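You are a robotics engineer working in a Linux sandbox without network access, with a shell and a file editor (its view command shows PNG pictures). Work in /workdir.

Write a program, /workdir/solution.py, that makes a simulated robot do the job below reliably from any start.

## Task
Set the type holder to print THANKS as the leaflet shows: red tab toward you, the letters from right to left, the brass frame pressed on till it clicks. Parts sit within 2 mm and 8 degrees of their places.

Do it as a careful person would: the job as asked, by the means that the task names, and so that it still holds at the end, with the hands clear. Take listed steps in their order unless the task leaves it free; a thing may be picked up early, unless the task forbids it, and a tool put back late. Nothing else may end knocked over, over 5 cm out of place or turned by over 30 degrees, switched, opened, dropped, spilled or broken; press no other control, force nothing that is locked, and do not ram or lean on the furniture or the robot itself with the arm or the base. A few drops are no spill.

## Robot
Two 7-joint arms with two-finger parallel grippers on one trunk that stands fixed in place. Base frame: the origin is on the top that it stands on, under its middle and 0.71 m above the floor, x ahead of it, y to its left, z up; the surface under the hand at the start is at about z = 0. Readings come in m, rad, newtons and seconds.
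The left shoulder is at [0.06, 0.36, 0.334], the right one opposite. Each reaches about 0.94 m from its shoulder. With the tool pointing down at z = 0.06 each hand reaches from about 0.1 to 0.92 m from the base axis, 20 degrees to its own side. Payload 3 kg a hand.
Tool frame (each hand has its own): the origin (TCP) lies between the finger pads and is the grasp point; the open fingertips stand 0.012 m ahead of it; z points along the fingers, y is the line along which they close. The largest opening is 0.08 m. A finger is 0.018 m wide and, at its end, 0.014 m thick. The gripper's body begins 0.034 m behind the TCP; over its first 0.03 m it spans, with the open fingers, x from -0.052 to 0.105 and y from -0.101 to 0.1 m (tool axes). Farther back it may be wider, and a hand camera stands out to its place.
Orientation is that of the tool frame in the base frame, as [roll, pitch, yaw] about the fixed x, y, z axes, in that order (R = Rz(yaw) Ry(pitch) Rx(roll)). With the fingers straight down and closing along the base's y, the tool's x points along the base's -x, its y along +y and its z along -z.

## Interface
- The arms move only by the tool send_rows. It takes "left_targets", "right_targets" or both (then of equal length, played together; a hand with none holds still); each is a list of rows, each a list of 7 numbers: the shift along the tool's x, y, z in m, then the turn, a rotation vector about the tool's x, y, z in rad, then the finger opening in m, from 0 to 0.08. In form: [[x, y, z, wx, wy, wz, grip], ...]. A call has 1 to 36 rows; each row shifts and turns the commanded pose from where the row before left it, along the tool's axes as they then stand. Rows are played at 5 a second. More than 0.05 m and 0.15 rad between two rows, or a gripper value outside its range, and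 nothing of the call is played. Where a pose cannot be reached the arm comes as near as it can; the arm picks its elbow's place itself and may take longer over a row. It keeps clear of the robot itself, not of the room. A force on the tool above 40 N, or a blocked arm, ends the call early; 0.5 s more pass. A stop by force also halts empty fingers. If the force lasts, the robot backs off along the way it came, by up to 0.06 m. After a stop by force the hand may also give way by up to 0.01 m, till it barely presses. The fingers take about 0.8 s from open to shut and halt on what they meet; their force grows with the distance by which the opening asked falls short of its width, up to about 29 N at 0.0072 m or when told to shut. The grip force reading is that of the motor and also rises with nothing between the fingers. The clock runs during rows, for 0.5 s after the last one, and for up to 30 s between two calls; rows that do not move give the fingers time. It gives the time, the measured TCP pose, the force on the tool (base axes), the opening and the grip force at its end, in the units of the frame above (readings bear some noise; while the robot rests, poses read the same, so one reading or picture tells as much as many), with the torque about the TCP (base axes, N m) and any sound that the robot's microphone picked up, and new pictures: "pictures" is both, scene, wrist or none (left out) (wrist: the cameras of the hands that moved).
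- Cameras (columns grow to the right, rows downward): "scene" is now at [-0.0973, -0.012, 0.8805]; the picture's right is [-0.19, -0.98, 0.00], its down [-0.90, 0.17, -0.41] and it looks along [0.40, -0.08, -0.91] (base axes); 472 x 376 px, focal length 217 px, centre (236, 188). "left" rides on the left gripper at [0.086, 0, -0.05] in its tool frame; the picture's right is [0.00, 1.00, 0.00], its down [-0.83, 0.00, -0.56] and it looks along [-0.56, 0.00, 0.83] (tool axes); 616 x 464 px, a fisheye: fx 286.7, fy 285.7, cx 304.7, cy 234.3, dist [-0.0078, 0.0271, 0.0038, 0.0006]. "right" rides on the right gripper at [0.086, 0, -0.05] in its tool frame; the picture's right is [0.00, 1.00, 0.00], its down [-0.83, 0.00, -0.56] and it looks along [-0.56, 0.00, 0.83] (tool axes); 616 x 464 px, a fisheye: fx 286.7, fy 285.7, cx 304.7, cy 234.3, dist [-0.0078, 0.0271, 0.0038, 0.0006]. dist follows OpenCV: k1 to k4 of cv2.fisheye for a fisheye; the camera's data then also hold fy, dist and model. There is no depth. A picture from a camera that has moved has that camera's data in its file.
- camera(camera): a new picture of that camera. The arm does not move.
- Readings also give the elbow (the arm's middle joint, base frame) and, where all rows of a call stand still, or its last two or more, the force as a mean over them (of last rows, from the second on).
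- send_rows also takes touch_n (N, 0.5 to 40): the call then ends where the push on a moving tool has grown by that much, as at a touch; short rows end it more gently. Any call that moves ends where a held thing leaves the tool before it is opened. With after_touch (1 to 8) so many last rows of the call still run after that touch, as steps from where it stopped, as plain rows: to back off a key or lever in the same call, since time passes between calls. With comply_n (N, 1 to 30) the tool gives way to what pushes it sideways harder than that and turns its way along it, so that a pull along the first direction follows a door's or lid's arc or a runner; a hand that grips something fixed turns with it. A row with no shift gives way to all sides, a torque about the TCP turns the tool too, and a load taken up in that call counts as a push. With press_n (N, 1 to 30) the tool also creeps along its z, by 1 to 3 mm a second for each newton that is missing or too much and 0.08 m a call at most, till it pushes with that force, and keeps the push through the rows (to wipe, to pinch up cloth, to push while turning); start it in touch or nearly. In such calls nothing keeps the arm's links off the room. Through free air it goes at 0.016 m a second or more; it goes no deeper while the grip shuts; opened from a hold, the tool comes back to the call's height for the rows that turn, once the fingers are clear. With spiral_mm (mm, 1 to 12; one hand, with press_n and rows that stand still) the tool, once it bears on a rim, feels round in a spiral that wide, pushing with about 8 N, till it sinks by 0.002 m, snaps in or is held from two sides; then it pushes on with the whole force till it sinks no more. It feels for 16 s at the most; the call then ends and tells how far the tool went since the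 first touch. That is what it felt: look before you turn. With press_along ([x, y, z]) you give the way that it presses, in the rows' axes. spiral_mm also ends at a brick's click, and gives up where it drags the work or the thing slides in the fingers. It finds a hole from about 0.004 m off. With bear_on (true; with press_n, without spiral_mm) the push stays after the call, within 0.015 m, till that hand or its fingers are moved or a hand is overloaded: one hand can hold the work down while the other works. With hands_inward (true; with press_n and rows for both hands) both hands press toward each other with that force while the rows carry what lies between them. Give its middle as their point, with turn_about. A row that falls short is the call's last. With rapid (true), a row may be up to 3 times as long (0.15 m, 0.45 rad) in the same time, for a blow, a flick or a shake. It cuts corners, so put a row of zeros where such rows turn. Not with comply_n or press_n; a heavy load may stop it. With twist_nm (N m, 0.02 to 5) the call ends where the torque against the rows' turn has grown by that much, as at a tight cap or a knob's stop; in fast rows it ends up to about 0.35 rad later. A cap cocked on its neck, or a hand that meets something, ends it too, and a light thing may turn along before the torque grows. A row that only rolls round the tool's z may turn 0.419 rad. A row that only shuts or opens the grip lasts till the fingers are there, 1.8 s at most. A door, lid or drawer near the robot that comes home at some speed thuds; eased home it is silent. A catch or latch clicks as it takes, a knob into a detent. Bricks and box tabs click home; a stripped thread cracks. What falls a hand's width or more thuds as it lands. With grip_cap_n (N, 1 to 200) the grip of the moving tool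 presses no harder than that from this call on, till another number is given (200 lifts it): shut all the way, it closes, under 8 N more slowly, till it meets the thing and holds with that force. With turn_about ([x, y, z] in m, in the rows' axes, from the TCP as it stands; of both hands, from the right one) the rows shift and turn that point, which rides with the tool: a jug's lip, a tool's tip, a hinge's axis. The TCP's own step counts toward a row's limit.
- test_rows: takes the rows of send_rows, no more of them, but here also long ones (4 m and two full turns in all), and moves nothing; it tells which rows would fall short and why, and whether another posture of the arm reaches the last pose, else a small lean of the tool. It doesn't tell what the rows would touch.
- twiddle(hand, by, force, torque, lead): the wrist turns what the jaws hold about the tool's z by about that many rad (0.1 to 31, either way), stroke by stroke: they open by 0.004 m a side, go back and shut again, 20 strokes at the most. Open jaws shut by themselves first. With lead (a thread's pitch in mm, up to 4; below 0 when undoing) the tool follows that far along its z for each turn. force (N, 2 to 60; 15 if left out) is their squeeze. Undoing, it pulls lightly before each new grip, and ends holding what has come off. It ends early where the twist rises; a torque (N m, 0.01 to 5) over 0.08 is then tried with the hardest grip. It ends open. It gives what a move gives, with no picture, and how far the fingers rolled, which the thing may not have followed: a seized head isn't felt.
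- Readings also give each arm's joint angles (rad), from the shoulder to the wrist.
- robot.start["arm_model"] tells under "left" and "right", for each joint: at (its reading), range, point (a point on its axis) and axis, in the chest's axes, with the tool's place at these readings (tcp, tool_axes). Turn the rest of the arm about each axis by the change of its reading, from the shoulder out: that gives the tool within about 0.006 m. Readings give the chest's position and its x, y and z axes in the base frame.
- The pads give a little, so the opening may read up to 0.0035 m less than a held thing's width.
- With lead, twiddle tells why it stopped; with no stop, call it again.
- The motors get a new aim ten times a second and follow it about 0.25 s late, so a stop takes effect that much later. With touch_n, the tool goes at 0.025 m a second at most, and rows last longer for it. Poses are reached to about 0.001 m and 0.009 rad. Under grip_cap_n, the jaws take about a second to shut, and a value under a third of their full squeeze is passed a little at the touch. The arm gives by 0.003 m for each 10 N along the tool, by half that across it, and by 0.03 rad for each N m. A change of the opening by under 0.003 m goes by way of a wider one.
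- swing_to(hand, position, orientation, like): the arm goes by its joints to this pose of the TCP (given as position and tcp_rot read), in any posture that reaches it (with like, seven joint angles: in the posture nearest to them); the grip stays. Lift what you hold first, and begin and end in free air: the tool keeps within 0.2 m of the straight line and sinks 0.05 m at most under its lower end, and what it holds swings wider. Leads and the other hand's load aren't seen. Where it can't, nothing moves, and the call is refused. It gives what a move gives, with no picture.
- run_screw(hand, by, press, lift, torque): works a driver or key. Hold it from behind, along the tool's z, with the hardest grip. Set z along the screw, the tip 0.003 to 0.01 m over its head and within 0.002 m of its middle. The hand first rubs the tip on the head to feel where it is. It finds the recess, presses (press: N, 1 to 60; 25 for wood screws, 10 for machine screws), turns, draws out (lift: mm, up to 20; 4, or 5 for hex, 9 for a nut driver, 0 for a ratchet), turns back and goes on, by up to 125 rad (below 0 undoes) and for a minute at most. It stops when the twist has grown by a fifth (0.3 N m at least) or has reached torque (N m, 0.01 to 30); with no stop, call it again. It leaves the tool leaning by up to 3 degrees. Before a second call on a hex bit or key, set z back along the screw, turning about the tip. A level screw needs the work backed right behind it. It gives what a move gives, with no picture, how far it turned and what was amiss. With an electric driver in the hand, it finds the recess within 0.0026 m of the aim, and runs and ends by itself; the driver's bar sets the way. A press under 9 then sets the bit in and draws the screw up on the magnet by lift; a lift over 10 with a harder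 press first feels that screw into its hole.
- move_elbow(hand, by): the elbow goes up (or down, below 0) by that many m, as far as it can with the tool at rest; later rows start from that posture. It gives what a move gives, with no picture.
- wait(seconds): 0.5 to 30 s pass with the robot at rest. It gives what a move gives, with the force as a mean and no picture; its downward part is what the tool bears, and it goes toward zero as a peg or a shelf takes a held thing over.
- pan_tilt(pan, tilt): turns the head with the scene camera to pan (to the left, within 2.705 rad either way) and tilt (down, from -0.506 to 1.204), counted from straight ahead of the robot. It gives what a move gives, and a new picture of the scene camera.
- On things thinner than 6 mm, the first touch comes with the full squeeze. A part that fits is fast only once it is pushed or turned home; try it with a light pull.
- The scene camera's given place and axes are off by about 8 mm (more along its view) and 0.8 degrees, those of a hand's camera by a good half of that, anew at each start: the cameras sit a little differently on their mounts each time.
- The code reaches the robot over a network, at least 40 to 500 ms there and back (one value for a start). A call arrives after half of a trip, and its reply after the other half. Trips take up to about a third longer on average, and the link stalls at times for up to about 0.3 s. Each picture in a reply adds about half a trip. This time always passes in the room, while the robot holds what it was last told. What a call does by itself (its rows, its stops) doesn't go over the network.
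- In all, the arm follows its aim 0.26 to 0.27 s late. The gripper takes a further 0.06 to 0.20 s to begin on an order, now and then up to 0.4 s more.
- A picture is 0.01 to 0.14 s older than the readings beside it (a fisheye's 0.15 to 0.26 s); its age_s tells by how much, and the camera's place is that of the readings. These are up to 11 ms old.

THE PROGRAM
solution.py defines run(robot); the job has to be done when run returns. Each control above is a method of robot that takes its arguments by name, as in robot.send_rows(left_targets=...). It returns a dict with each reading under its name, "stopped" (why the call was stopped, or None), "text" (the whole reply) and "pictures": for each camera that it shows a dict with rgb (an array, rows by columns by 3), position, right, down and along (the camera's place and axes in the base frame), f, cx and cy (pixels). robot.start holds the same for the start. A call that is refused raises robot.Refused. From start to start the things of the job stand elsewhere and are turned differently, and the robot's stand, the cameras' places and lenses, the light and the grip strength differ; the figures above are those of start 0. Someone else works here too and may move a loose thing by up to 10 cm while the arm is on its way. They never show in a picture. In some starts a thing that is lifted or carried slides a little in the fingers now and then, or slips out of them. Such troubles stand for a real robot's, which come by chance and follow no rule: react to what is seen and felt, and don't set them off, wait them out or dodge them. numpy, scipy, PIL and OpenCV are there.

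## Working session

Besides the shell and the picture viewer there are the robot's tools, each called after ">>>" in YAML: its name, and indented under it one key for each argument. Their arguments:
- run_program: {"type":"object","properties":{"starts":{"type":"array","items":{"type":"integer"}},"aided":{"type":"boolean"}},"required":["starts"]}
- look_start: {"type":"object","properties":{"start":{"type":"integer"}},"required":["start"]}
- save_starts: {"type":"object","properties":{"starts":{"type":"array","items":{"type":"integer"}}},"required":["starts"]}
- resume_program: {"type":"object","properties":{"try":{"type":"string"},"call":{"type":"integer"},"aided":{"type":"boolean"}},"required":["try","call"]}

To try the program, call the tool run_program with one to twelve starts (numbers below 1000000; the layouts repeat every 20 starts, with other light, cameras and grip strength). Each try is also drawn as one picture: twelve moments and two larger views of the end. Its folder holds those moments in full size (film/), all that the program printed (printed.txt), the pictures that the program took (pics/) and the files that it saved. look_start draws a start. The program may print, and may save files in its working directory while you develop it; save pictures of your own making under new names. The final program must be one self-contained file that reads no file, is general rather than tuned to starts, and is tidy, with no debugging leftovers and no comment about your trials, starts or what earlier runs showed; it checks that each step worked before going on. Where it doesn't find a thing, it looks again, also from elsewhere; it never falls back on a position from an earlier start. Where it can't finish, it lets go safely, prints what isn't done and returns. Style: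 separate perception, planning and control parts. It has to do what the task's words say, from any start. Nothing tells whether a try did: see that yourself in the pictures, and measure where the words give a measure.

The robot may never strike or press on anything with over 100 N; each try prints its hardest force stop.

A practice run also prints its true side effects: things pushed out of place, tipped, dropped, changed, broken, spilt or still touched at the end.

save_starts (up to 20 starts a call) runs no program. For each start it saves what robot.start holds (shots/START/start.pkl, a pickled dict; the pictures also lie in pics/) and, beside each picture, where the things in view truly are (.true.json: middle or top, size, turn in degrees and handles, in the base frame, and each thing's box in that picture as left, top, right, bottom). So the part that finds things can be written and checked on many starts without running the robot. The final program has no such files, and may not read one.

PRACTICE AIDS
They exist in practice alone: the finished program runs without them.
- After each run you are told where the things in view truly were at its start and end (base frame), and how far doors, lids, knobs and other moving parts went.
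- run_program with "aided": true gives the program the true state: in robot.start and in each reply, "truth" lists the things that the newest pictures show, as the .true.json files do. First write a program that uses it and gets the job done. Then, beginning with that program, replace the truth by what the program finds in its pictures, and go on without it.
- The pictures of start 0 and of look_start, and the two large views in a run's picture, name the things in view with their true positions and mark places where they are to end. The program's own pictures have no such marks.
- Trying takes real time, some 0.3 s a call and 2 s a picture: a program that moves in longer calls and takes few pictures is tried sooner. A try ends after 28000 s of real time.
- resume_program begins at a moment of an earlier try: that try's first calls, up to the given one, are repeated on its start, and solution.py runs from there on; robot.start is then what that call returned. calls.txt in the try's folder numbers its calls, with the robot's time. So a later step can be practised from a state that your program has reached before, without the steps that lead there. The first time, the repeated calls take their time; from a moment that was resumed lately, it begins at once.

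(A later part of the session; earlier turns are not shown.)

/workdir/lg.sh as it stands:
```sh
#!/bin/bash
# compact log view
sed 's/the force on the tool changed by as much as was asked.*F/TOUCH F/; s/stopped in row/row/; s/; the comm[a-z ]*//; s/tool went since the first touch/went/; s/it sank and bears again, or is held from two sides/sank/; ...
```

>>> run_program:
  starts: [3,11,16,12]
  aided: true

```text
start 3: the program ran to its end; ended at 949 s after 429 calls; force stops 0; side effects: none; picture: runs/017_start3/film.png
truly, at the start (base frame, m): type holder middle [0.254, -0.125, 0.023], turned -94.0 degrees; letter t block middle [0.354, -0.192, 0.014], turned -112.0 degrees; letter h block middle [0.405, -0.197, 0.01], turned 65.0 degrees; letter a block middle [0.155, -0.09, 0.026], turned 24.0 degrees; letter n block middle [0.375, 0.131, 0.014], turned -64.0 degrees; letter k block middle [0.378, -0.145, 0.026], turned 177.0 degrees; letter s block middle [0.363, 0.086, 0.026], turned 90.0 degrees; brass frame middle [0.183, 0.026, 0.02], turned 1.0 degrees; stamp leaflet middle [0.571, 0.069, 0.133], turned -89.0 degrees; flask lid middle [0.717, -0.188, 0.147], turned -90.0 degrees; vacuum flask middle [0.717, -0.188, 0.073], turned -90.0 degrees; phone stand middle [0.402, -0.273, 0.037], turned -114.0 degrees; remote control middle [0.679, -0.242, 0.007], turned -99.0 degrees; frosted glass bowl middle [0.693, -0.37, 0.021], turned -90.0 degrees; olive gel pen cap middle [0.401, 0.112, 0.004], turned 87.0 degrees; letter l block middle [0.393, -0.07, 0.026], turned -90.0 degrees
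truly, at the end (base frame, m): type holder middle [0.251, -0.096, 0.023], turned -87.0 degrees; letter t block middle [0.259, -0.154, 0.036], turned -87.0 degrees; letter h block middle [0.258, -0.131, 0.036], turned -87.0 degrees; letter a block middle [0.257, -0.107, 0.036], turned -87.0 degrees; letter n block middle [0.256, -0.084, 0.036], turned -88.0 degrees; letter k block middle [0.254, -0.061, 0.036], turned -87.0 degrees; letter s block middle [0.253, -0.038, 0.036], turned 92.0 degrees; brass frame middle [0.256, -0.096, 0.03], turned -87.0 degrees; pen holder middle [0.427, 0.525, 0.051], turned -84.0 degrees; aqua click pen middle [0.35, 0.456, 0.005], turned -104.0 degrees; black brush pen middle [0.323, 0.434, 0.005], turned -98.0 degrees; black double marker middle [0.317, 0.422, 0.005], turned -99.0 degrees; thick black marker middle [0.282, 0.453, 0.008], turned -97.0 degrees; grey rollerball pen middle [0.284, 0.515, 0.005], turned -92.0 degrees; peach gel pen middle [0.296, 0.415, 0.005], turned -99.0 degrees; black sign pen middle [0.307, 0.389, 0.005], turned -99.0 degrees
Looking again: the block is not where it was
Looking again: the H is not to be seen
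Looking again: the left hand did not get there (stopped in row 13 (left hand): the held thing left the tool)
Looking again: the block is not held as it should be
Done: the holder is set for THANKS and the frame is on.

start 11: the program ran to its end; ended at 721 s after 401 calls; force stops 0; side effects: none; picture: runs/017_start11/film.png
truly, at the start (base frame, m): type holder middle [0.245, 0.01, 0.023], turned -90.0 degrees; letter t block middle [0.473, -0.095, 0.014], turned 155.0 degrees; letter a block middle [0.353, -0.013, 0.026], turned 158.0 degrees; letter n block middle [0.37, 0.16, 0.015], turned -142.0 degrees; letter k block middle [0.292, -0.145, 0.014], turned -64.0 degrees; letter s block middle [0.341, -0.08, 0.026], turned 178.0 degrees; brass frame middle [0.173, 0.01, 0.02], turned -90.0 degrees; stamp leaflet middle [0.581, 0.253, 0.133], turned -85.0 degrees; flask lid middle [0.717, -0.138, 0.147], turned -90.0 degrees; olive gel pen cap middle [0.4, 0.163, 0.004], turned 81.0 degrees; vacuum flask middle [0.717, -0.138, 0.073], turned -90.0 degrees; frosted glass bowl middle [0.693, -0.32, 0.021], turned -90.0 degrees; remote control middle [0.679, -0.192, 0.007], turned -99.0 degrees; phone stand middle [0.402, -0.223, 0.037], turned -114.0 degrees; plain twin-tip pen cap middle [0.322, 0.262, 0.004], turned -142.0 degrees; sketching pencil guard middle [0.323, 0.309, 0.004], turned -90.0 degrees
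truly, at the end (base frame, m): type holder middle [0.244, 0.011, 0.023], turned -90.0 degrees; letter t block middle [0.249, -0.047, 0.036], turned -90.0 degrees; letter h block middle [0.249, -0.023, 0.036], turned -89.0 degrees; letter a block middle [0.25, 0.0, 0.036], turned -90.0 degrees; letter n block middle [0.249, 0.023, 0.036], turned 90.0 degrees; letter k block middle [0.25, 0.047, 0.036], turned -90.0 degrees; letter s block middle [0.249, 0.07, 0.036], turned 89.0 degrees; brass frame middle [0.249, 0.011, 0.03], turned -90.0 degrees; pen holder middle [0.427, 0.576, 0.051], turned -83.0 degrees; aqua click pen middle [0.35, 0.506, 0.005], turned -104.0 degrees; black brush pen middle [0.323, 0.484, 0.005], turned -98.0 degrees; black double marker middle [0.317, 0.472, 0.005], turned -99.0 degrees; black sign pen middle [0.307, 0.439, 0.005], turned -99.0 degrees; peach gel pen middle [0.296, 0.465, 0.005], turned -99.0 degrees; thick black marker middle [0.282, 0.503, 0.008], turned -97.0 degrees; wiping cloth middle [0.475, -0.57, 0.001], its own corners [[0.376, -0.462, 0.001], [0.365, -0.655, 0.003], [0.561, -0.669, 0.004], [0.573, -0.475, 0.003]], 100% lying open
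truly, parts that move: pen button slides from 0 (shut) to 5 (open) mm: -0 at the start, -0 to -0 on the way, -0 at the end
Looking again: the left hand did not get there (out of reach)
Looking again: the N is not to be seen
Looking again: the frame does not sit on the holder
Done: the holder is set for THANKS and the frame is on.

start 16: the program ran to its end; ended at 1500 s after 792 calls; force stops 0; side effects: none; picture: runs/017_start16/film.png
truly, at the start (base frame, m): type holder middle [0.232, -0.055, 0.023], turned -87.0 degrees; letter t block middle [0.312, -0.177, 0.026], turned 11.0 degrees; letter h block middle [0.409, -0.209, 0.01], turned 122.0 degrees; letter a block middle [0.373, 0.144, 0.01], turned 31.0 degrees; letter n block middle [0.489, -0.146, 0.014], turned 0.0 degrees; letter k block middle [0.473, -0.105, 0.014], turned -105.0 degrees; letter s block middle [0.262, 0.056, 0.026], turned -7.0 degrees; brass frame middle [0.16, -0.058, 0.02], turned -87.0 degrees; stamp leaflet middle [0.595, 0.194, 0.133], turned -79.0 degrees; olive gel pen cap middle [0.4, 0.114, 0.004], turned 81.0 degrees; flask lid middle [0.717, -0.188, 0.147], turned -90.0 degrees; letter l block middle [0.381, -0.078, 0.026], turned -87.0 degrees; letter e block middle [0.316, -0.021, 0.026], turned -87.0 degrees; frosted gel pen cap middle [0.319, 0.137, 0.004], turned -102.0 degrees; vacuum flask middle [0.717, -0.188, 0.073], turned -90.0 degrees; phone stand middle [0.402, -0.273, 0.037], turned -114.0 degrees
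truly, at the end (base frame, m): type holder middle [0.232, -0.054, 0.023], turned -87.0 degrees; letter t block middle [0.24, -0.112, 0.036], turned -87.0 degrees; letter h block middle [0.239, -0.089, 0.036], turned 93.0 degrees; letter a block middle [0.238, -0.065, 0.036], turned -87.0 degrees; letter n block middle [0.236, -0.042, 0.036], turned 93.0 degrees; letter k block middle [0.236, -0.019, 0.036], turned -87.0 degrees; letter s block middle [0.234, 0.004, 0.036], turned -87.0 degrees; brass frame middle [0.237, -0.054, 0.03], turned -87.0 degrees; pen holder middle [0.427, 0.526, 0.051], turned -83.0 degrees; aqua click pen middle [0.35, 0.456, 0.005], turned -104.0 degrees; black brush pen middle [0.323, 0.434, 0.005], turned -98.0 degrees; black double marker middle [0.317, 0.422, 0.005], turned -99.0 degrees; thick black marker middle [0.282, 0.453, 0.008], turned -97.0 degrees; grey rollerball pen middle [0.284, 0.515, 0.005], turned -92.0 degrees; peach gel pen middle [0.296, 0.415, 0.005], turned -99.0 degrees; olive gel pen middle [0.283, 0.479, 0.004], turned -94.0 degrees
Looking again: the H is not to be seen
Looking again: the block is not where it was
Looking again: the job is making no headway
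Looking again: the H is not to be seen
Done: the holder is set for THANKS and the frame is on.

start 12: the program ran to its end; ended at 619 s after 350 calls; force stops 0; side effects: none; picture: runs/017_start12/film.png
truly, at the start (base frame, m): type holder middle [0.32, -0.117, 0.023], turned -87.0 degrees; letter t block middle [0.462, -0.155, 0.012], turned 168.0 degrees; letter h block middle [0.518, -0.115, 0.014], turned 113.0 degrees; letter a block middle [0.511, 0.114, 0.014], turned 72.0 degrees; letter n block middle [0.227, 0.129, 0.026], turned 171.0 degrees; letter k block middle [0.436, 0.082, 0.026], turned 175.0 degrees; letter s block middle [0.501, 0.027, 0.014], turned 58.0 degrees; brass frame middle [0.223, 0.01, 0.02], turned -90.0 degrees; stamp leaflet middle [0.656, 0.149, 0.133], turned -92.0 degrees; flask lid middle [0.767, -0.138, 0.147], turned -90.0 degrees; olive gel pen cap middle [0.45, 0.164, 0.004], turned 81.0 degrees; phone stand middle [0.452, -0.223, 0.037], turned -114.0 degrees; letter l block middle [0.443, -0.02, 0.026], turned -90.0 degrees; frosted gel pen cap middle [0.369, 0.187, 0.004], turned -102.0 degrees; frosted glass bowl middle [0.743, -0.32, 0.021], turned -90.0 degrees; letter e block middle [0.38, 0.04, 0.026], turned -90.0 degrees
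truly, at the end (base frame, m): type holder middle [0.311, -0.044, 0.023], turned -90.0 degrees; letter t block middle [0.315, -0.102, 0.036], turned -91.0 degrees; letter h block middle [0.315, -0.079, 0.036], turned 90.0 degrees; letter a block middle [0.315, -0.055, 0.036], turned -90.0 degrees; letter n block middle [0.315, -0.032, 0.036], turned 90.0 degrees; letter k block middle [0.316, -0.009, 0.036], turned -91.0 degrees; letter s block middle [0.316, 0.015, 0.036], turned -91.0 degrees; brass frame middle [0.316, -0.044, 0.03], turned -91.0 degrees; pen holder middle [0.477, 0.576, 0.051], turned -83.0 degrees; aqua click pen middle [0.4, 0.506, 0.005], turned -104.0 degrees; black brush pen middle [0.373, 0.484, 0.005], turned -98.0 degrees; black double marker middle [0.367, 0.472, 0.005], turned -99.0 degrees; thick black marker middle [0.332, 0.503, 0.008], turned -97.0 degrees; peach gel pen middle [0.346, 0.465, 0.005], turned -99.0 degrees; black sign pen middle [0.357, 0.439, 0.005], turned -99.0 degrees; grey twin-tip pen middle [0.337, 0.456, 0.004], turned -100.0 degrees
truly, parts that move: pen button slides from 0 (shut) to 5 (open) mm: -0 at the start, -0 to -0 on the way, -0 at the end; right table drawer slides from 0 (shut) to 280 (open) mm: 0 at the start, 0 to 0 on the way, 0 at the end
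Looking again: the block is not where it was
Done: the holder is set for THANKS and the frame is on.
```

```bash
cd /workdir; for s in 3 11 16 12; do echo "== $s"; ./lg.sh 017_start$s 260 | grep -E "SCENE|PLAN|TROUBLE|END|frame_is"; done
```

```text
== 3
[54 103s] SCENE filled set() holder [258.9,-125.2,33.9] -93.7 frame [182.8,25.8,26.7] None@406,-195,10t90 E@330,-10,24t0 N@375,131,12t0 K@378,-145,24t0 L@393,-70,24t0 A@155,-90,24t0 T@354,-192,12t0 S@363,86,24t0
[56 103s] PLAN holder None tilt0 left c1.8 w48/60 y-94p0>y-90p0 lean0 rest0 at [260.5,-94.1]
[73 161s] PLAN block T tilt0 left c0.7 w20/32 y-112p-0>y-90p-0 SEAT
[75 166s] TROUBLE the block is not where it was
[103 222s] SCENE filled set() holder [260.5,-95.9,34.0] -90.3 frame [182.5,25.8,26.7] None@406,-196,10t89 E@330,-10,24t0 N@375,131,12t0 K@378,-145,24t0 L@393,-70,24t0 T@332,-214,12t0 S@363,86,24t0 A@155,-90,24t0
[105 222s] PLAN block T tilt0 left c0.6 w20/32 y-23p0>y-0p0 SEAT
[130 306s] TROUBLE the H is not to be seen
[158 361s] SCENE filled {0} holder [260.1,-94.8,33.9] -90.3 frame [182.7,25.5,26.8] None@406,-195,10t90 E@330,-10,24t0 K@378,-145,24t0 N@375,131,12t0 L@393,-70,24t0 A@155,-90,24t0 S@363,86,24t0
[160 361s] PLAN block None tilt90 left c0.8 w26/38 y-110p-0>y-180p-0 lean0 rest90 at [329.3,-145.6]
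[189 429s] PLAN block H tilt90 left c0.7 w26/38 y-0p-5>y-105p-5 lean0 rest90 at [179.3,-145.9]
[209 462s] PLAN block H tilt90 left c2.3 w20/32 y-105p-15>y-195p55 lean20 rest0 at [358.9,34.5]
[226 493s] PLAN block H tilt0 left c0.6 w20/32 y-15p-0>y-90p0 SEAT
[247 536s] PLAN block A tilt0 left c1.6 w20/32 y24p-0>y-90p0 SEAT
[267 576s] PLAN block N tilt0 left c0.6 w20/32 y-64p0>y-91p0 SEAT
[286 617s] PLAN block K tilt0 left c0.6 w20/32 y-183p-0>y-89p0 SEAT
[294 634s] TROUBLE the left hand did not get there (row 13 (left hand): the held thing left the tool)
[325 694s] SCENE filled {0,1,2,3} holder [257.3,-96.6,33.8] -89.2 frame [182.7,25.3,26.6] K@334,-114,24t0 E@330,-11,24t0 L@393,-71,24t0 S@363,85,24t0
[327 694s] PLAN block K tilt0 left c0.6 w20/32 y-149p-0>y-89p0 SEAT
[334 738s] TROUBLE the block is not held as it should be
[364 797s] SCENE filled {0,1,2,3} holder [257.3,-96.6,33.9] -89.3 frame [182.7,25.5,26.6] K@333,-112,24t0 E@330,-11,24t0 L@393,-71,24t0 S@363,85,24t0
[366 797s] PLAN block K tilt0 right c0.7 w20/32 y31p0>y91p0 SEAT
[390 872s] PLAN block S tilt0 left c0.6 w20/32 y-90p0>y-89p-0 SEAT
[410 908s] PLAN frame None tilt0 left c0.9 w54/66 y1p-0>y-87p0 SEAT
[427 942s]   frame_is_on True [-0.1,-0.5,0.7] [-0.1,-0.2,0.2]
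[427 942s]   frame_is_on True [-0.1,-0.5,0.7] [-0.1,-0.2,0.2]
[429 949s] END real 993 s
== 11
[54 82s] SCENE filled set() holder [249.9,9.9,34.0] -90.0 frame [172.8,9.9,26.6] None@371,159,16t97 None@196,-165,15t180 E@330,40,24t0 A@353,-13,24t0 K@292,-145,12t0 S@341,-80,24t0 L@393,-20,24t0 T@473,-95,12t0
[56 82s] PLAN block T tilt0 left c0.6 w20/32 y-115p-0>y0p0 SEAT
[87 171s] PLAN block None tilt180 left c1.4 w26/38 y-187p45>y-195p-29 lean16 rest90 at [404.9,-79.7]
[109 211s] PLAN block H tilt90 right c2.1 w20/32 y-15p-15>y105p55 lean20 rest0 at [314.8,85.2]
[127 234s] PLAN block H tilt0 right c0.6 w20/32 y105p0>y89p0 SEAT
[150 274s] PLAN block A tilt0 left c0.6 w20/32 y-201p0>y-90p0 SEAT
[174 322s] PLAN block N tilt98 right c2.6 w28/33 y49p-3>y-15p30 lean0 rest90 at [404.9,-94.7]
[195 353s] PLAN block N tilt90 left c1.9 w20/32 y-105p-20>y-90p58 lean12 rest0 at [224.9,-94.8]
[204 370s] TROUBLE the left hand did not get there (out of reach)
[239 430s] SCENE filled {0,1,2} holder [249.5,10.2,33.8] -90.4 frame [172.9,9.8,26.3] T@399,-94,22t88 E@330,40,24t0 L@393,-20,24t0 S@341,-80,24t0 K@292,-145,12t0
[239 430s] TROUBLE the N is not to be seen
[265 492s] SCENE filled {0,1,2} holder [249.5,10.4,33.7] -90.4 frame [172.8,9.9,26.1] None@398,-94,22t92 E@330,40,24t0 S@341,-80,24t0 K@292,-145,12t0 L@393,-20,24t0
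[274 521s] PLAN block N tilt91 left c2.1 w20/32 y-104p-21>y-210p58 lean12 rest0 at [329.3,100.2]
[293 554s] PLAN block N tilt0 right c0.6 w20/32 y150p0>y90p0 SEAT
[314 586s] PLAN block K tilt0 left c0.7 w20/32 y-63p-0>y-90p0 SEAT
[336 622s] PLAN block S tilt0 right c0.6 w20/32 y179p0>y90p-0 SEAT
[356 655s] PLAN frame None tilt1 right c1.3 w54/66 y90p-0>y90p-0 SEAT
[372 675s]   frame_is_on False [-0.3,-0.4,0.9] [-0.9,2.7,-179.9]
[372 675s] TROUBLE the frame does not sit on the holder
[401 721s] SCENE filled {0,1,2,3,4,5} holder [249.1,11.3,34.0] -90.3 frame [249.1,11.3,36.2] E@330,40,24t0 L@393,-20,24t0
[401 721s]   frame_is_on True [0,0,-0.3] [-0.2,1.4,-180.0]
[401 721s] END real 829 s
== 16
[54 91s] SCENE filled set() holder [237.0,-54.8,34.0] -87.5 frame [160.0,-58.1,26.6] None@410,-208,10t91 None@374,142,10t89 N@489,-146,12t0 K@473,-105,12t0 E@316,-21,24t0 L@381,-78,24t0 S@262,57,24t0 T@312,-177,24t0
[56 91s] PLAN block T tilt0 left c0.6 w20/32 y-79p0>y-178p0 SEAT
[85 170s] TROUBLE the H is not to be seen
[113 220s] SCENE filled {0} holder [236.8,-54.8,33.8] -87.5 frame [159.8,-58.3,26.4] None@410,-208,10t90 None@374,142,10t90 N@489,-146,12t0 E@316,-21,24t0 K@473,-105,12t0 S@262,57,24t0 L@381,-78,24t0 None@257,-124,19t12
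[116 242s] TROUBLE the block is not where it was
[144 292s] SCENE filled {0} holder [237.0,-54.8,33.9] -87.5 frame [159.9,-58.3,26.2] None@410,-208,10t90 None@374,142,10t90 E@316,-21,24t0 N@489,-146,12t0 K@473,-105,12t0 S@262,56,24t0 L@381,-79,24t0
[146 292s] PLAN block None tilt90 right c1.0 w26/38 y59p25>y-0p25 lean0 rest90 at [396.1,-152.7]
[167 358s] PLAN block H tilt91 right c0.9 w26/38 y-1p29>y0p30 lean0 rest90 at [396.1,-152.7]
[182 380s] PLAN block H tilt91 right c0.9 w26/38 y0p19>y0p20 lean0 rest90 at [396.1,-152.7]
[198 406s] PLAN block H tilt90 right c0.9 w26/38 y-0p20>y0p20 lean0 rest90 at [396.1,-152.7]
[214 442s] PLAN block H tilt91 left c0.9 w26/38 y0p14>y-90p15 lean0 rest90 at [396.1,-152.7]
[227 466s] PLAN block H tilt90 left c0.7 w20/32 y-90p-0>y-90p0 lean0 rest90 at [396.1,-152.7]
[240 490s] PLAN block H tilt90 left c0.7 w20/32 y-89p0>y-90p0 lean0 rest90 at [396.1,-152.7]
[253 514s] PLAN block H tilt89 left c0.7 w20/32 y-91p1>y-90p0 lean0 rest90 at [396.1,-152.7]
[267 539s] PLAN block H tilt90 left c0.7 w20/32 y-90p-0>y-90p0 lean0 rest90 at [396.1,-152.7]
[281 564s] PLAN block H tilt90 left c0.7 w20/32 y-90p-0>y-90p0 lean0 rest90 at [396.1,-152.7]
[296 589s] PLAN block H tilt90 left c0.7 w20/32 y-91p-0>y-90p0 lean0 rest90 at [396.1,-152.7]
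[312 615s] PLAN block H tilt90 left c0.7 w20/32 y-90p-0>y-90p0 lean0 rest90 at [396.1,-152.7]
[325 638s] PLAN block H tilt90 left c0.7 w20/32 y-90p0>y-90p0 lean0 rest90 at [396.1,-152.7]
[340 664s] PLAN block H tilt90 left c0.7 w20/32 y-90p0>y-90p0 lean0 rest90 at [396.1,-152.7]
[353 687s] PLAN block H tilt89 left c0.7 w20/32 y-90p1>y-90p0 lean0 rest90 at [396.1,-152.7]
[366 710s] PLAN block H tilt89 left c0.7 w20/32 y-89p1>y-90p0 lean0 rest90 at [396.1,-152.7]
[380 735s] PLAN block H tilt89 left c0.7 w20/32 y-90p1>y-90p0 lean0 rest90 at [396.1,-152.7]
[393 758s] PLAN block H tilt90 left c0.7 w20/32 y-90p0>y-90p0 lean0 rest90 at [396.1,-152.7]
[407 782s] PLAN block H tilt90 left c0.7 w20/32 y-89p0>y-90p0 lean0 rest90 at [396.1,-152.7]
[422 808s] PLAN block H tilt89 left c0.7 w20/32 y-90p1>y-90p0 lean0 rest90 at [396.1,-152.7]
[437 833s] PLAN block H tilt90 left c0.7 w20/32 y-89p0>y-90p0 lean0 rest90 at [396.1,-152.7]
[450 856s] PLAN block H tilt90 left c0.7 w20/32 y-89p0>y-90p0 lean0 rest90 at [396.1,-152.7]
[467 884s] PLAN block H tilt90 left c0.7 w20/32 y-90p0>y-90p0 lean0 rest90 at [396.1,-152.7]
[481 908s] PLAN block H tilt90 left c0.7 w20/32 y-90p0>y-90p0 lean0 rest90 at [396.1,-152.7]
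[496 933s] PLAN block H tilt90 left c0.7 w20/32 y-91p0>y-90p0 lean0 rest90 at [396.1,-152.7]
[509 958s] PLAN block H tilt90 left c0.7 w20/32 y-90p0>y-90p0 lean0 rest90 at [396.1,-152.7]
[524 985s] PLAN block H tilt90 left c0.7 w20/32 y-90p0>y-90p0 lean0 rest90 at [396.1,-152.7]
[539 1010s] PLAN block H tilt90 left c0.7 w20/32 y-89p-0>y-90p0 lean0 rest90 at [396.1,-152.7]
[552 1033s] PLAN block H tilt90 left c0.7 w20/32 y-90p0>y-90p0 lean0 rest90 at [396.1,-152.7]
[565 1058s] TROUBLE the job is making no headway
[593 1110s] SCENE filled {0} holder [236.9,-54.9,33.6] -87.5 frame [159.8,-58.4,26.3] None@374,142,9t89 N@489,-146,12t0 T@395,-152,22t90 E@316,-21,24t0 K@473,-105,12t0 L@381,-79,24t0 S@262,56,24t0
[595 1110s] PLAN block None tilt89 right c2.0 w20/32 y98p34>y180p-39 lean16 rest0 at [327.4,39.3]
[614 1172s] TROUBLE the H is not to be seen
[642 1222s] SCENE filled {0} holder [237.1,-54.8,34.0] -87.5 frame [160.0,-58.1,26.0] None@395,-152,22t91 N@489,-146,12t0 E@316,-21,24t0 L@382,-79,24t0 A@332,39,24t0 K@473,-105,12t0 S@262,57,24t0
[644 1222s] PLAN block None tilt91 left c2.2 w20/32 y-90p-21>y-105p58 lean12 rest0 at [304.1,-111.7]
[661 1270s] PLAN block H tilt0 left c0.6 w20/32 y-105p0>y-88p0 SEAT
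[677 1299s] PLAN block A tilt0 left c0.6 w20/32 y0p-0>y-88p0 SEAT
[699 1336s] PLAN block N tilt0 left c1.0 w20/32 y-180p0>y-88p0 SEAT
[730 1389s] PLAN block K tilt0 right c0.8 w20/32 y74p-0>y93p-0 SEAT
[750 1422s] PLAN block S tilt0 right c1.6 w20/25 y173p0>y93p-0 SEAT
[771 1461s] PLAN frame None tilt1 left c1.8 w54/66 y-88p-0>y-88p0 SEAT
[789 1490s]   frame_is_on True [0.2,-0.1,0.1] [-0.4,0.3,180.0]
[789 1490s]   frame_is_on True [0.2,-0.1,0.1] [-0.4,0.3,180.0]
[792 1500s] END real 1534 s
== 12
[54 84s] SCENE filled set() holder [324.9,-117.1,34.2] -87.0 frame [222.9,10.1,27.0] None@463,-154,13t102 H@518,-115,12t0 A@511,114,12t0 S@501,27,12t0 E@380,40,24t0 K@436,82,24t0 L@443,-20,24t0 N@227,129,24t0
[56 84s] PLAN holder None tilt0 left c2.8 w48/60 y-87p0>y-90p0 lean0 rest0 at [316.5,-43.7]
[80 144s] PLAN block T tilt103 left c0.0 w20/32 y-101p-2>y-195p-2 lean0 rest103 at [439.5,-94.7]
[98 178s] PLAN block T tilt104 right c1.6 w20/32 y165p44>y195p-32 lean28 rest0 at [394.5,-94.7]
[119 215s] PLAN block T tilt0 left c0.6 w20/32 y-165p-0>y0p0 SEAT
[143 258s] PLAN block H tilt0 right c0.0 w20/32 y22p-0>y90p0 lean0 rest0 at [454.5,-94.7]
[158 280s] PLAN block H tilt0 right c0.6 w20/32 y180p0>y90p-0 SEAT
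[180 320s] PLAN block A tilt0 left c0.0 w20/32 y-18p-5>y-90p-5 lean0 rest0 at [454.5,-94.7]
[199 348s] PLAN block A tilt0 right c0.6 w20/32 y180p-0>y90p-0 SEAT
[217 380s] PLAN block N tilt0 right c0.6 w20/32 y171p0>y90p-0 SEAT
[236 410s] PLAN block K tilt0 right c0.6 w20/32 y-5p-0>y90p-0 SEAT
[259 448s] PLAN block S tilt0 left c0.6 w20/32 y-31p-15>y-90p-15 lean0 rest0 at [454.5,-94.7]
[261 453s] TROUBLE the block is not where it was
[289 498s] SCENE filled {0,1,2,3,4} holder [315.5,-43.2,33.5] -90.2 frame [222.8,10.0,26.9] E@380,40,24t0 S@509,82,12t0 L@443,-20,24t0
[291 498s] PLAN block S tilt0 left c0.2 w20/32 y-30p-20>y-180p-20 lean0 rest0 at [424.1,-95.2]
[308 557s] PLAN block S tilt0 right c0.6 w20/32 y91p-0>y90p0 SEAT
[329 587s] PLAN frame None tilt1 right c0.9 w54/66 y90p-0>y90p0 SEAT
[348 614s]   frame_is_on True [0.2,1.0,1.1] [0.1,0.8,-179.8]
[348 614s]   frame_is_on True [0.2,1.0,1.1] [0.1,0.8,-179.8]
[350 619s] END real 673 s
```

```bash
cd /workdir && wc -l src/*.py && ls runs | tail -20 && cat build.sh mk.sh lg.sh && cat src/a_geometry.py src/b_models.py
```

```text
  129 src/a_geometry.py
  190 src/b_models.py
  177 src/c_views.py
  125 src/d_fitting.py
  152 src/e_search.py
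   48 src/f_stereo.py
  110 src/g_blocks.py
  180 src/h_scene.py
   38 src/hh_tracking.py
   62 src/i_reach.py
  340 src/j_planning.py
  111 src/k_control.py
  162 src/l_handling.py
   71 src/m_survey.py
  167 src/n_job.py
 2062 total
012_start18
012_start19
013_start13
013_start3
014_start0
014_start1
014_start2
014_start4
014_start5
014_start6
014_start7
014_start8
014_start9
015_start0
015_start4
016_start0
017_start11
017_start12
017_start16
017_start3
#!/bin/bash
cd /workdir && cat src/*.py > lib.py
#!/bin/bash
cd /workdir && ./build.sh && cat lib.py dev/hook_log.py > solution.py && python -c "import solution" && rm -f log.txt
#!/bin/bash
# compact log view
sed 's/the force on the tool changed by as much as was asked.*F/TOUCH F/; s/stopped in row/row/; s/; the comm[a-z ]*//; s/tool went since the first touch/went/; s/it sank and bears again, or is held from two sides/sank/; s/send_rows //; s/np.float64//; s/-0\.0\([],]\)/0\1/g; s/ 0\.0\([],]\)/ 0\1/g; s/\[0\.0,/[0,/g; s/, /,/g' /workdir/runs/$1/log.txt | grep -v swing_to | cut -c1-${2:-200}
"""Set the type holder to print THANKS and press the brass frame on.

Parts of the program, in order: geometry, models of the things, perception,
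planning, control, and the job itself. Poses are 4 x 4 matrices; lengths are in
metres and angles in radians.
"""
import functools
import itertools
from dataclasses import dataclass, field

import cv2
import numpy as np
from numpy.lib.stride_tricks import sliding_window_view
from scipy import ndimage
from scipy.linalg import block_diag
from scipy.spatial import cKDTree
from scipy.spatial.transform import Rotation

# =============================================================================
# Geometry
# =============================================================================
MM = 0.001
DEG = np.pi / 180
UP = np.array([0.0, 0.0, 1.0])
FINGERS_DOWN = np.diag([-1.0, 1.0, -1.0, 1.0])
inverse = np.linalg.inv


def pose(position=(0, 0, 0), axes=None):
    result = np.eye(4)
    result[:3, 3] = position
    if axes is not None:
        result[:3, :3] = axes
    return result


def shift(x=0.0, y=0.0, z=0.0):
    return pose((x, y, z))


def turn(x=0.0, y=0.0, z=0.0):
    return pose(axes=Rotation.from_rotvec((x, y, z)).as_matrix())


def nudge(step):
    """The pose of a shift and a rotation vector, six numbers in all."""
    return shift(*step[:3]) @ turn(*step[3:])


def offset(start, end):
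    """The six numbers with start @ nudge(numbers) == end."""
    relative = inverse(start) @ end
    return np.r_[relative[:3, 3], Rotation.from_matrix(relative[:3, :3]).as_rotvec()]


def transform(by, points):
    """Points moved by a pose; by a stack of poses, one set of points for each."""
    position = by[:3, 3] if by.ndim == 2 else by[:, None, :3, 3]
    return np.asarray(points) @ by[..., :3, :3].swapaxes(-1, -2) + position


def placed(like, position):
    return pose(position, like[:3, :3])


def unit(vectors):
    return vectors / (np.linalg.norm(vectors, axis=-1, keepdims=True) + 1e-12)


def wrap(angle):
    return (angle + np.pi) % (2 * np.pi) - np.pi


def distance(a, b):
    return float(np.linalg.norm(a[:3, 3] - b[:3, 3]))


def tilt_of(thing):
    return np.arccos(np.clip(thing[..., 2, 2], -1, 1))


def yaw_of(thing):
    """The turn about the vertical that is left once the tilt is taken out."""
    return np.arctan2(thing[..., 1, 0] - thing[..., 0, 1], thing[..., 0, 0] + thing[..., 1, 1])


def raised(thing, by):
    return shift(z=by) @ thing


def tool_pose(position, yaw=0.0, pitch=0.0):
    """Fingers down; a positive pitch raises the camera's side of the hand."""
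    return pose(position) @ turn(z=yaw) @ FINGERS_DOWN @ turn(y=pitch)


def box(x, y, z):
    """A box from its three ranges in mm; one number stands for a centred size."""
    ranges = [(-r / 2, r / 2) if np.isscalar(r) else r for r in (x, y, z)]
    return np.array(ranges, float).T * MM


def corners(solid):
    return np.array(list(itertools.product(*solid.T)))


def surface_points(solid, spacing):
    counts = np.ceil((solid[1] - solid[0]) / spacing).astype(int) + 1
    axes = [np.linspace(low, high, count) for low, high, count in zip(*solid, counts)]
    points = np.stack(np.meshgrid(*axes, indexing="ij"), -1).reshape(-1, 3)
    return points[(np.isclose(points, solid[0]) | np.isclose(points, solid[1])).any(1)]


def hidden_by(solids, points, eye):
    """Whether one of the boxes cuts the line from each point to the eye."""
    rays = eye - points
    rays = np.where(np.abs(rays) < 1e-9, 1e-9, rays)[:, None]
    first = (solids[:, 0] - points[:, None]) / rays
    second = (solids[:, 1] - points[:, None]) / rays
    enters = np.minimum(first, second).max(2)
    leaves = np.maximum(first, second).min(2)
    return ((enters < leaves) & (leaves > 0) & (enters < 1)).any(1)


def gap_to(solids, points):
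    """The distance from each point to the nearest of the boxes."""
    outside = np.maximum(solids[:, 0] - points[:, None], points[:, None] - solids[:, 1])
    return np.linalg.norm(np.maximum(outside, 0), axis=2).min(1)


# =============================================================================
# Models of the things
# =============================================================================
WORD = "THANKS"
HALF_TURN_LETTERS = "HNS"
STROKE_WIDTH = 2.7 * MM
# Centre lines of the mirrored letters as seen from above, as x, y, x, y ... in mm.
STROKES = {
    "T": [(-5.7, 6.8, 5.7, 6.8), (0, 6.8, 0, -6.8)],
    "H": [(-5.7, 6.8, -5.7, -6.8), (5.7, 6.8, 5.7, -6.8), (-5.7, 0, 5.7, 0)],
    "A": [(-5.7, -6.8, 0, 6.8, 5.7, -6.8), (-3.9, -2.7, 3.9, -2.7)],
    "N": [(-5.7, 6.8, -5.7, -6.8, 5.7, 6.8, 5.7, -6.8)],
    "K": [(5.7, 6.8, 5.7, -6.8), (5.7, -1.6, -4.8, 6.8), (1.8, 1.2, -5.7, -6.8)],
    "S": [(-5.1, 4.9, -2.9, 6.4, -0.4, 6.8, 3.3, 6.1, 5.2, 4.1, 4.0, 1.4,
           -4.0, -1.4, -5.2, -4.1, -3.3, -6.1, 0.4, -6.8, 2.9, -6.4, 5.1, -4.9)],
    "E": [(-5.7, 6.8, 5.7, 6.8, 5.7, -6.8, -5.7, -6.8), (5.7, 0, -3.4, 0)],
    "L": [(5.7, 6.8, 5.7, -6.8, -5.7, -6.8)],
}
LETTER_LEVEL = 15 * MM
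POCKET_PITCH = 23.4
POCKET_DEPTH = 12 * MM
BOARD_HEIGHT = 12 * MM
HOLDER_HEIGHT = 22 * MM


@dataclass
class Edges:
    """Points on a thing's edges, with the way each edge runs and faces."""

    points: np.ndarray
    along: np.ndarray
    outward: np.ndarray

    def __getitem__(self, chosen):
        return Edges(self.points[chosen], self.along[chosen], self.outward[chosen])

    def __add__(self, other):
        return Edges(*(np.vstack(pair) for pair in zip(vars(self).values(), vars(other).values())))


def edges_of(solids, spacing):
    """The edges of the union of boxes, leaving out joints within a flat face."""
    found = []
    for solid, axis in itertools.product(solids, range(3)):
        along, first, second = np.roll(np.eye(3), -axis, axis=0)
        length = solid[1, axis] - solid[0, axis]
        count = int(round(length / spacing))
        quadrants = np.array([a * first + b * second for a in (-1, 1) for b in (-1, 1)])
        for corner in corners(solid)[corners(solid)[:, axis] == solid[0, axis]]:
            for index in range(count):
                point = corner + along * length * (index + 0.5) / count
                filled = gap_to(solids, point + 1e-5 * quadrants) == 0
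                if filled.sum() in (1, 3):
                    found.append([point, along, unit(-quadrants[filled].sum(0))])
    return Edges(*np.array(found).swapaxes(0, 1))


def stroke_segments(letter):
    lines = [np.reshape(line, (-1, 2)) * MM for line in STROKES[letter]]
    return np.vstack([np.stack([line[:-1], line[1:]], 1) for line in lines])


def gap_to_strokes(letter, points):
    starts, ends = stroke_segments(letter).swapaxes(0, 1)
    spans, relative = ends - starts, points[..., None, :2] - starts
    share = np.clip((relative * spans).sum(-1) / (spans ** 2).sum(-1), 0, 1)
    return np.linalg.norm(relative - share[..., None] * spans, axis=-1).min(-1) - STROKE_WIDTH / 2


def letter_edges(letter):
    found = []
    for start, end in stroke_segments(letter):
        along = np.r_[unit(end - start), 0]
        shares = np.linspace(0, 1, 1 + int(round(np.linalg.norm(end - start) / (1.5 * MM))))
        for share, side in itertools.product(shares, (-1, 1)):
            outward = side * np.cross(UP, along)
            middle = np.r_[start + share * (end - start), LETTER_LEVEL]
            found.append([middle + outward * STROKE_WIDTH / 2, along, outward])
    edges = Edges(*np.array(found).swapaxes(0, 1))
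    return edges[gap_to_strokes(letter, edges.points + MM * edges.outward) > 0.9 * MM]


@dataclass(eq=False)
class Shape:
    """A kind of thing: its boxes, and the edges by which it is seen."""

    name: str
    solids: np.ndarray
    edges: Edges = None

    def __post_init__(self):
        self.solids = np.array(self.solids)
        self.corners = np.vstack([corners(solid) for solid in self.solids])
        self.skin = np.vstack([surface_points(solid, 1.4 * MM) for solid in self.solids])
        if self.edges is None:
            self.edges = edges_of(self.solids, 4 * MM)


def make_block():
    """Foot, neck and letter; the origin is the middle of the foot's top."""
    wood = np.array([box(19.8, 25.8, (-12, -0.4)), box(19.8, 19.8, (-0.4, 13.1))])
    plate = edges_of(np.array([box(19, 19, (13, 14))]), 3 * MM)
    return Shape("block", [*wood, box(13, 15, (13, 16))],
                 edges_of(wood, 3 * MM) + plate[plate.points[:, 2] > 13.9 * MM])


def make_holder():
    """The origin is the middle of the top; x runs toward the first letter."""
    body = np.array([box(160, 48, (-22, 0))])
    edges = edges_of(body, 5 * MM)
    for index in range(len(WORD)):
        hollow = box(20.7, 26.8, (-12, 0)) + pocket(index)[:3, 3]
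        rim = edges_of(hollow[None], 4 * MM)
        edges += Edges(rim.points, rim.along, -rim.outward)
    return Shape("holder", [*body, box(30, (-34, -24), (-22, -16))],
                 edges[edges.points[:, 2] == 0])


def make_frame():
    """The origin is the middle of the top."""
    body = np.array([box(166, 54, (-14.5, 0))])
    window = edges_of(np.array([box(138.8, 21.8, (-2.5, 0))]), 4 * MM)
    window = window[window.points[:, 2] == 0]
    return Shape("frame", body,
                 edges_of(body, 5 * MM) + Edges(window.points, window.along, -window.outward))


def make_board():
    body = np.array([box(260, 290, (-12, 0))])
    return Shape("board", body, edges_of(body, 8 * MM))


def pocket(index):
    """The pose of a seated block in the holder's frame."""
    return shift(x=((len(WORD) - 1) / 2 - index) * POCKET_PITCH * MM)


BLOCK, HOLDER, FRAME, BOARD = make_block(), make_holder(), make_frame(), make_board()
LETTER_EDGES = {letter: letter_edges(letter) for letter in STROKES}
WOOD_SPOTS = np.vstack([surface_points(solid, 20 * MM) for solid in
                        (box(20, 14, (-8, -4)), box(10, 26, (-8, -4)), box(10, 14, (-12, -12)),
                         box(20, 10, (3, 8)), box(10, 20, (4, 9)))])
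LETTER_SPOTS = surface_points(box(10, 12, (16, 16)), 4 * MM)
FRAME_SEAT = shift(z=2.5 * MM)


@dataclass(eq=False)
class Thing:
    shape: Shape
    pose: np.ndarray
    letter: str = None

    @property
    def position(self):
        return self.pose[:3, 3]

    @property
    def bottom(self):
        return transform(self.pose, self.shape.corners)[:, 2].min()

    @property
    def skin(self):
        return transform(self.pose, self.shape.skin)

    def at(self, new_pose):
        return Thing(self.shape, new_pose, self.letter)

    def gap_to(self, points):
        return gap_to(self.shape.solids, transform(inverse(self.pose), points))

    def hides(self, points, eye):
        inward = inverse(self.pose)
        shrunk = self.shape.solids + np.array([[0.1 * MM], [-0.1 * MM]])
        return hidden_by(shrunk, transform(inward, points), transform(inward, eye))


def finger_solids(gap):
    half = gap / MM / 2
    one = np.array([box(18, (half, half + 14), (-5, 12)),
                    box(19, (half + 3, half + 21), (-12, -5)),
                    box(21, (half + 9, half + 27), (-34, -12))])
    return np.vstack([one, np.sort(one * (1, -1, 1), axis=1)])


HAND_SOLIDS = np.array([box(42, 202, (-44, -34)), box(64, 202, (-100, -44)),
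                        box((-52, -30), 44, (-75, -42)), box((30, 97), 50, (-70, -40)),
                        box((97, 107), 50, (-70, -48))])
WRIST_SOLIDS = np.array([box(110, 110, (-150, -100)), box(190, 190, (-300, -150))])
```

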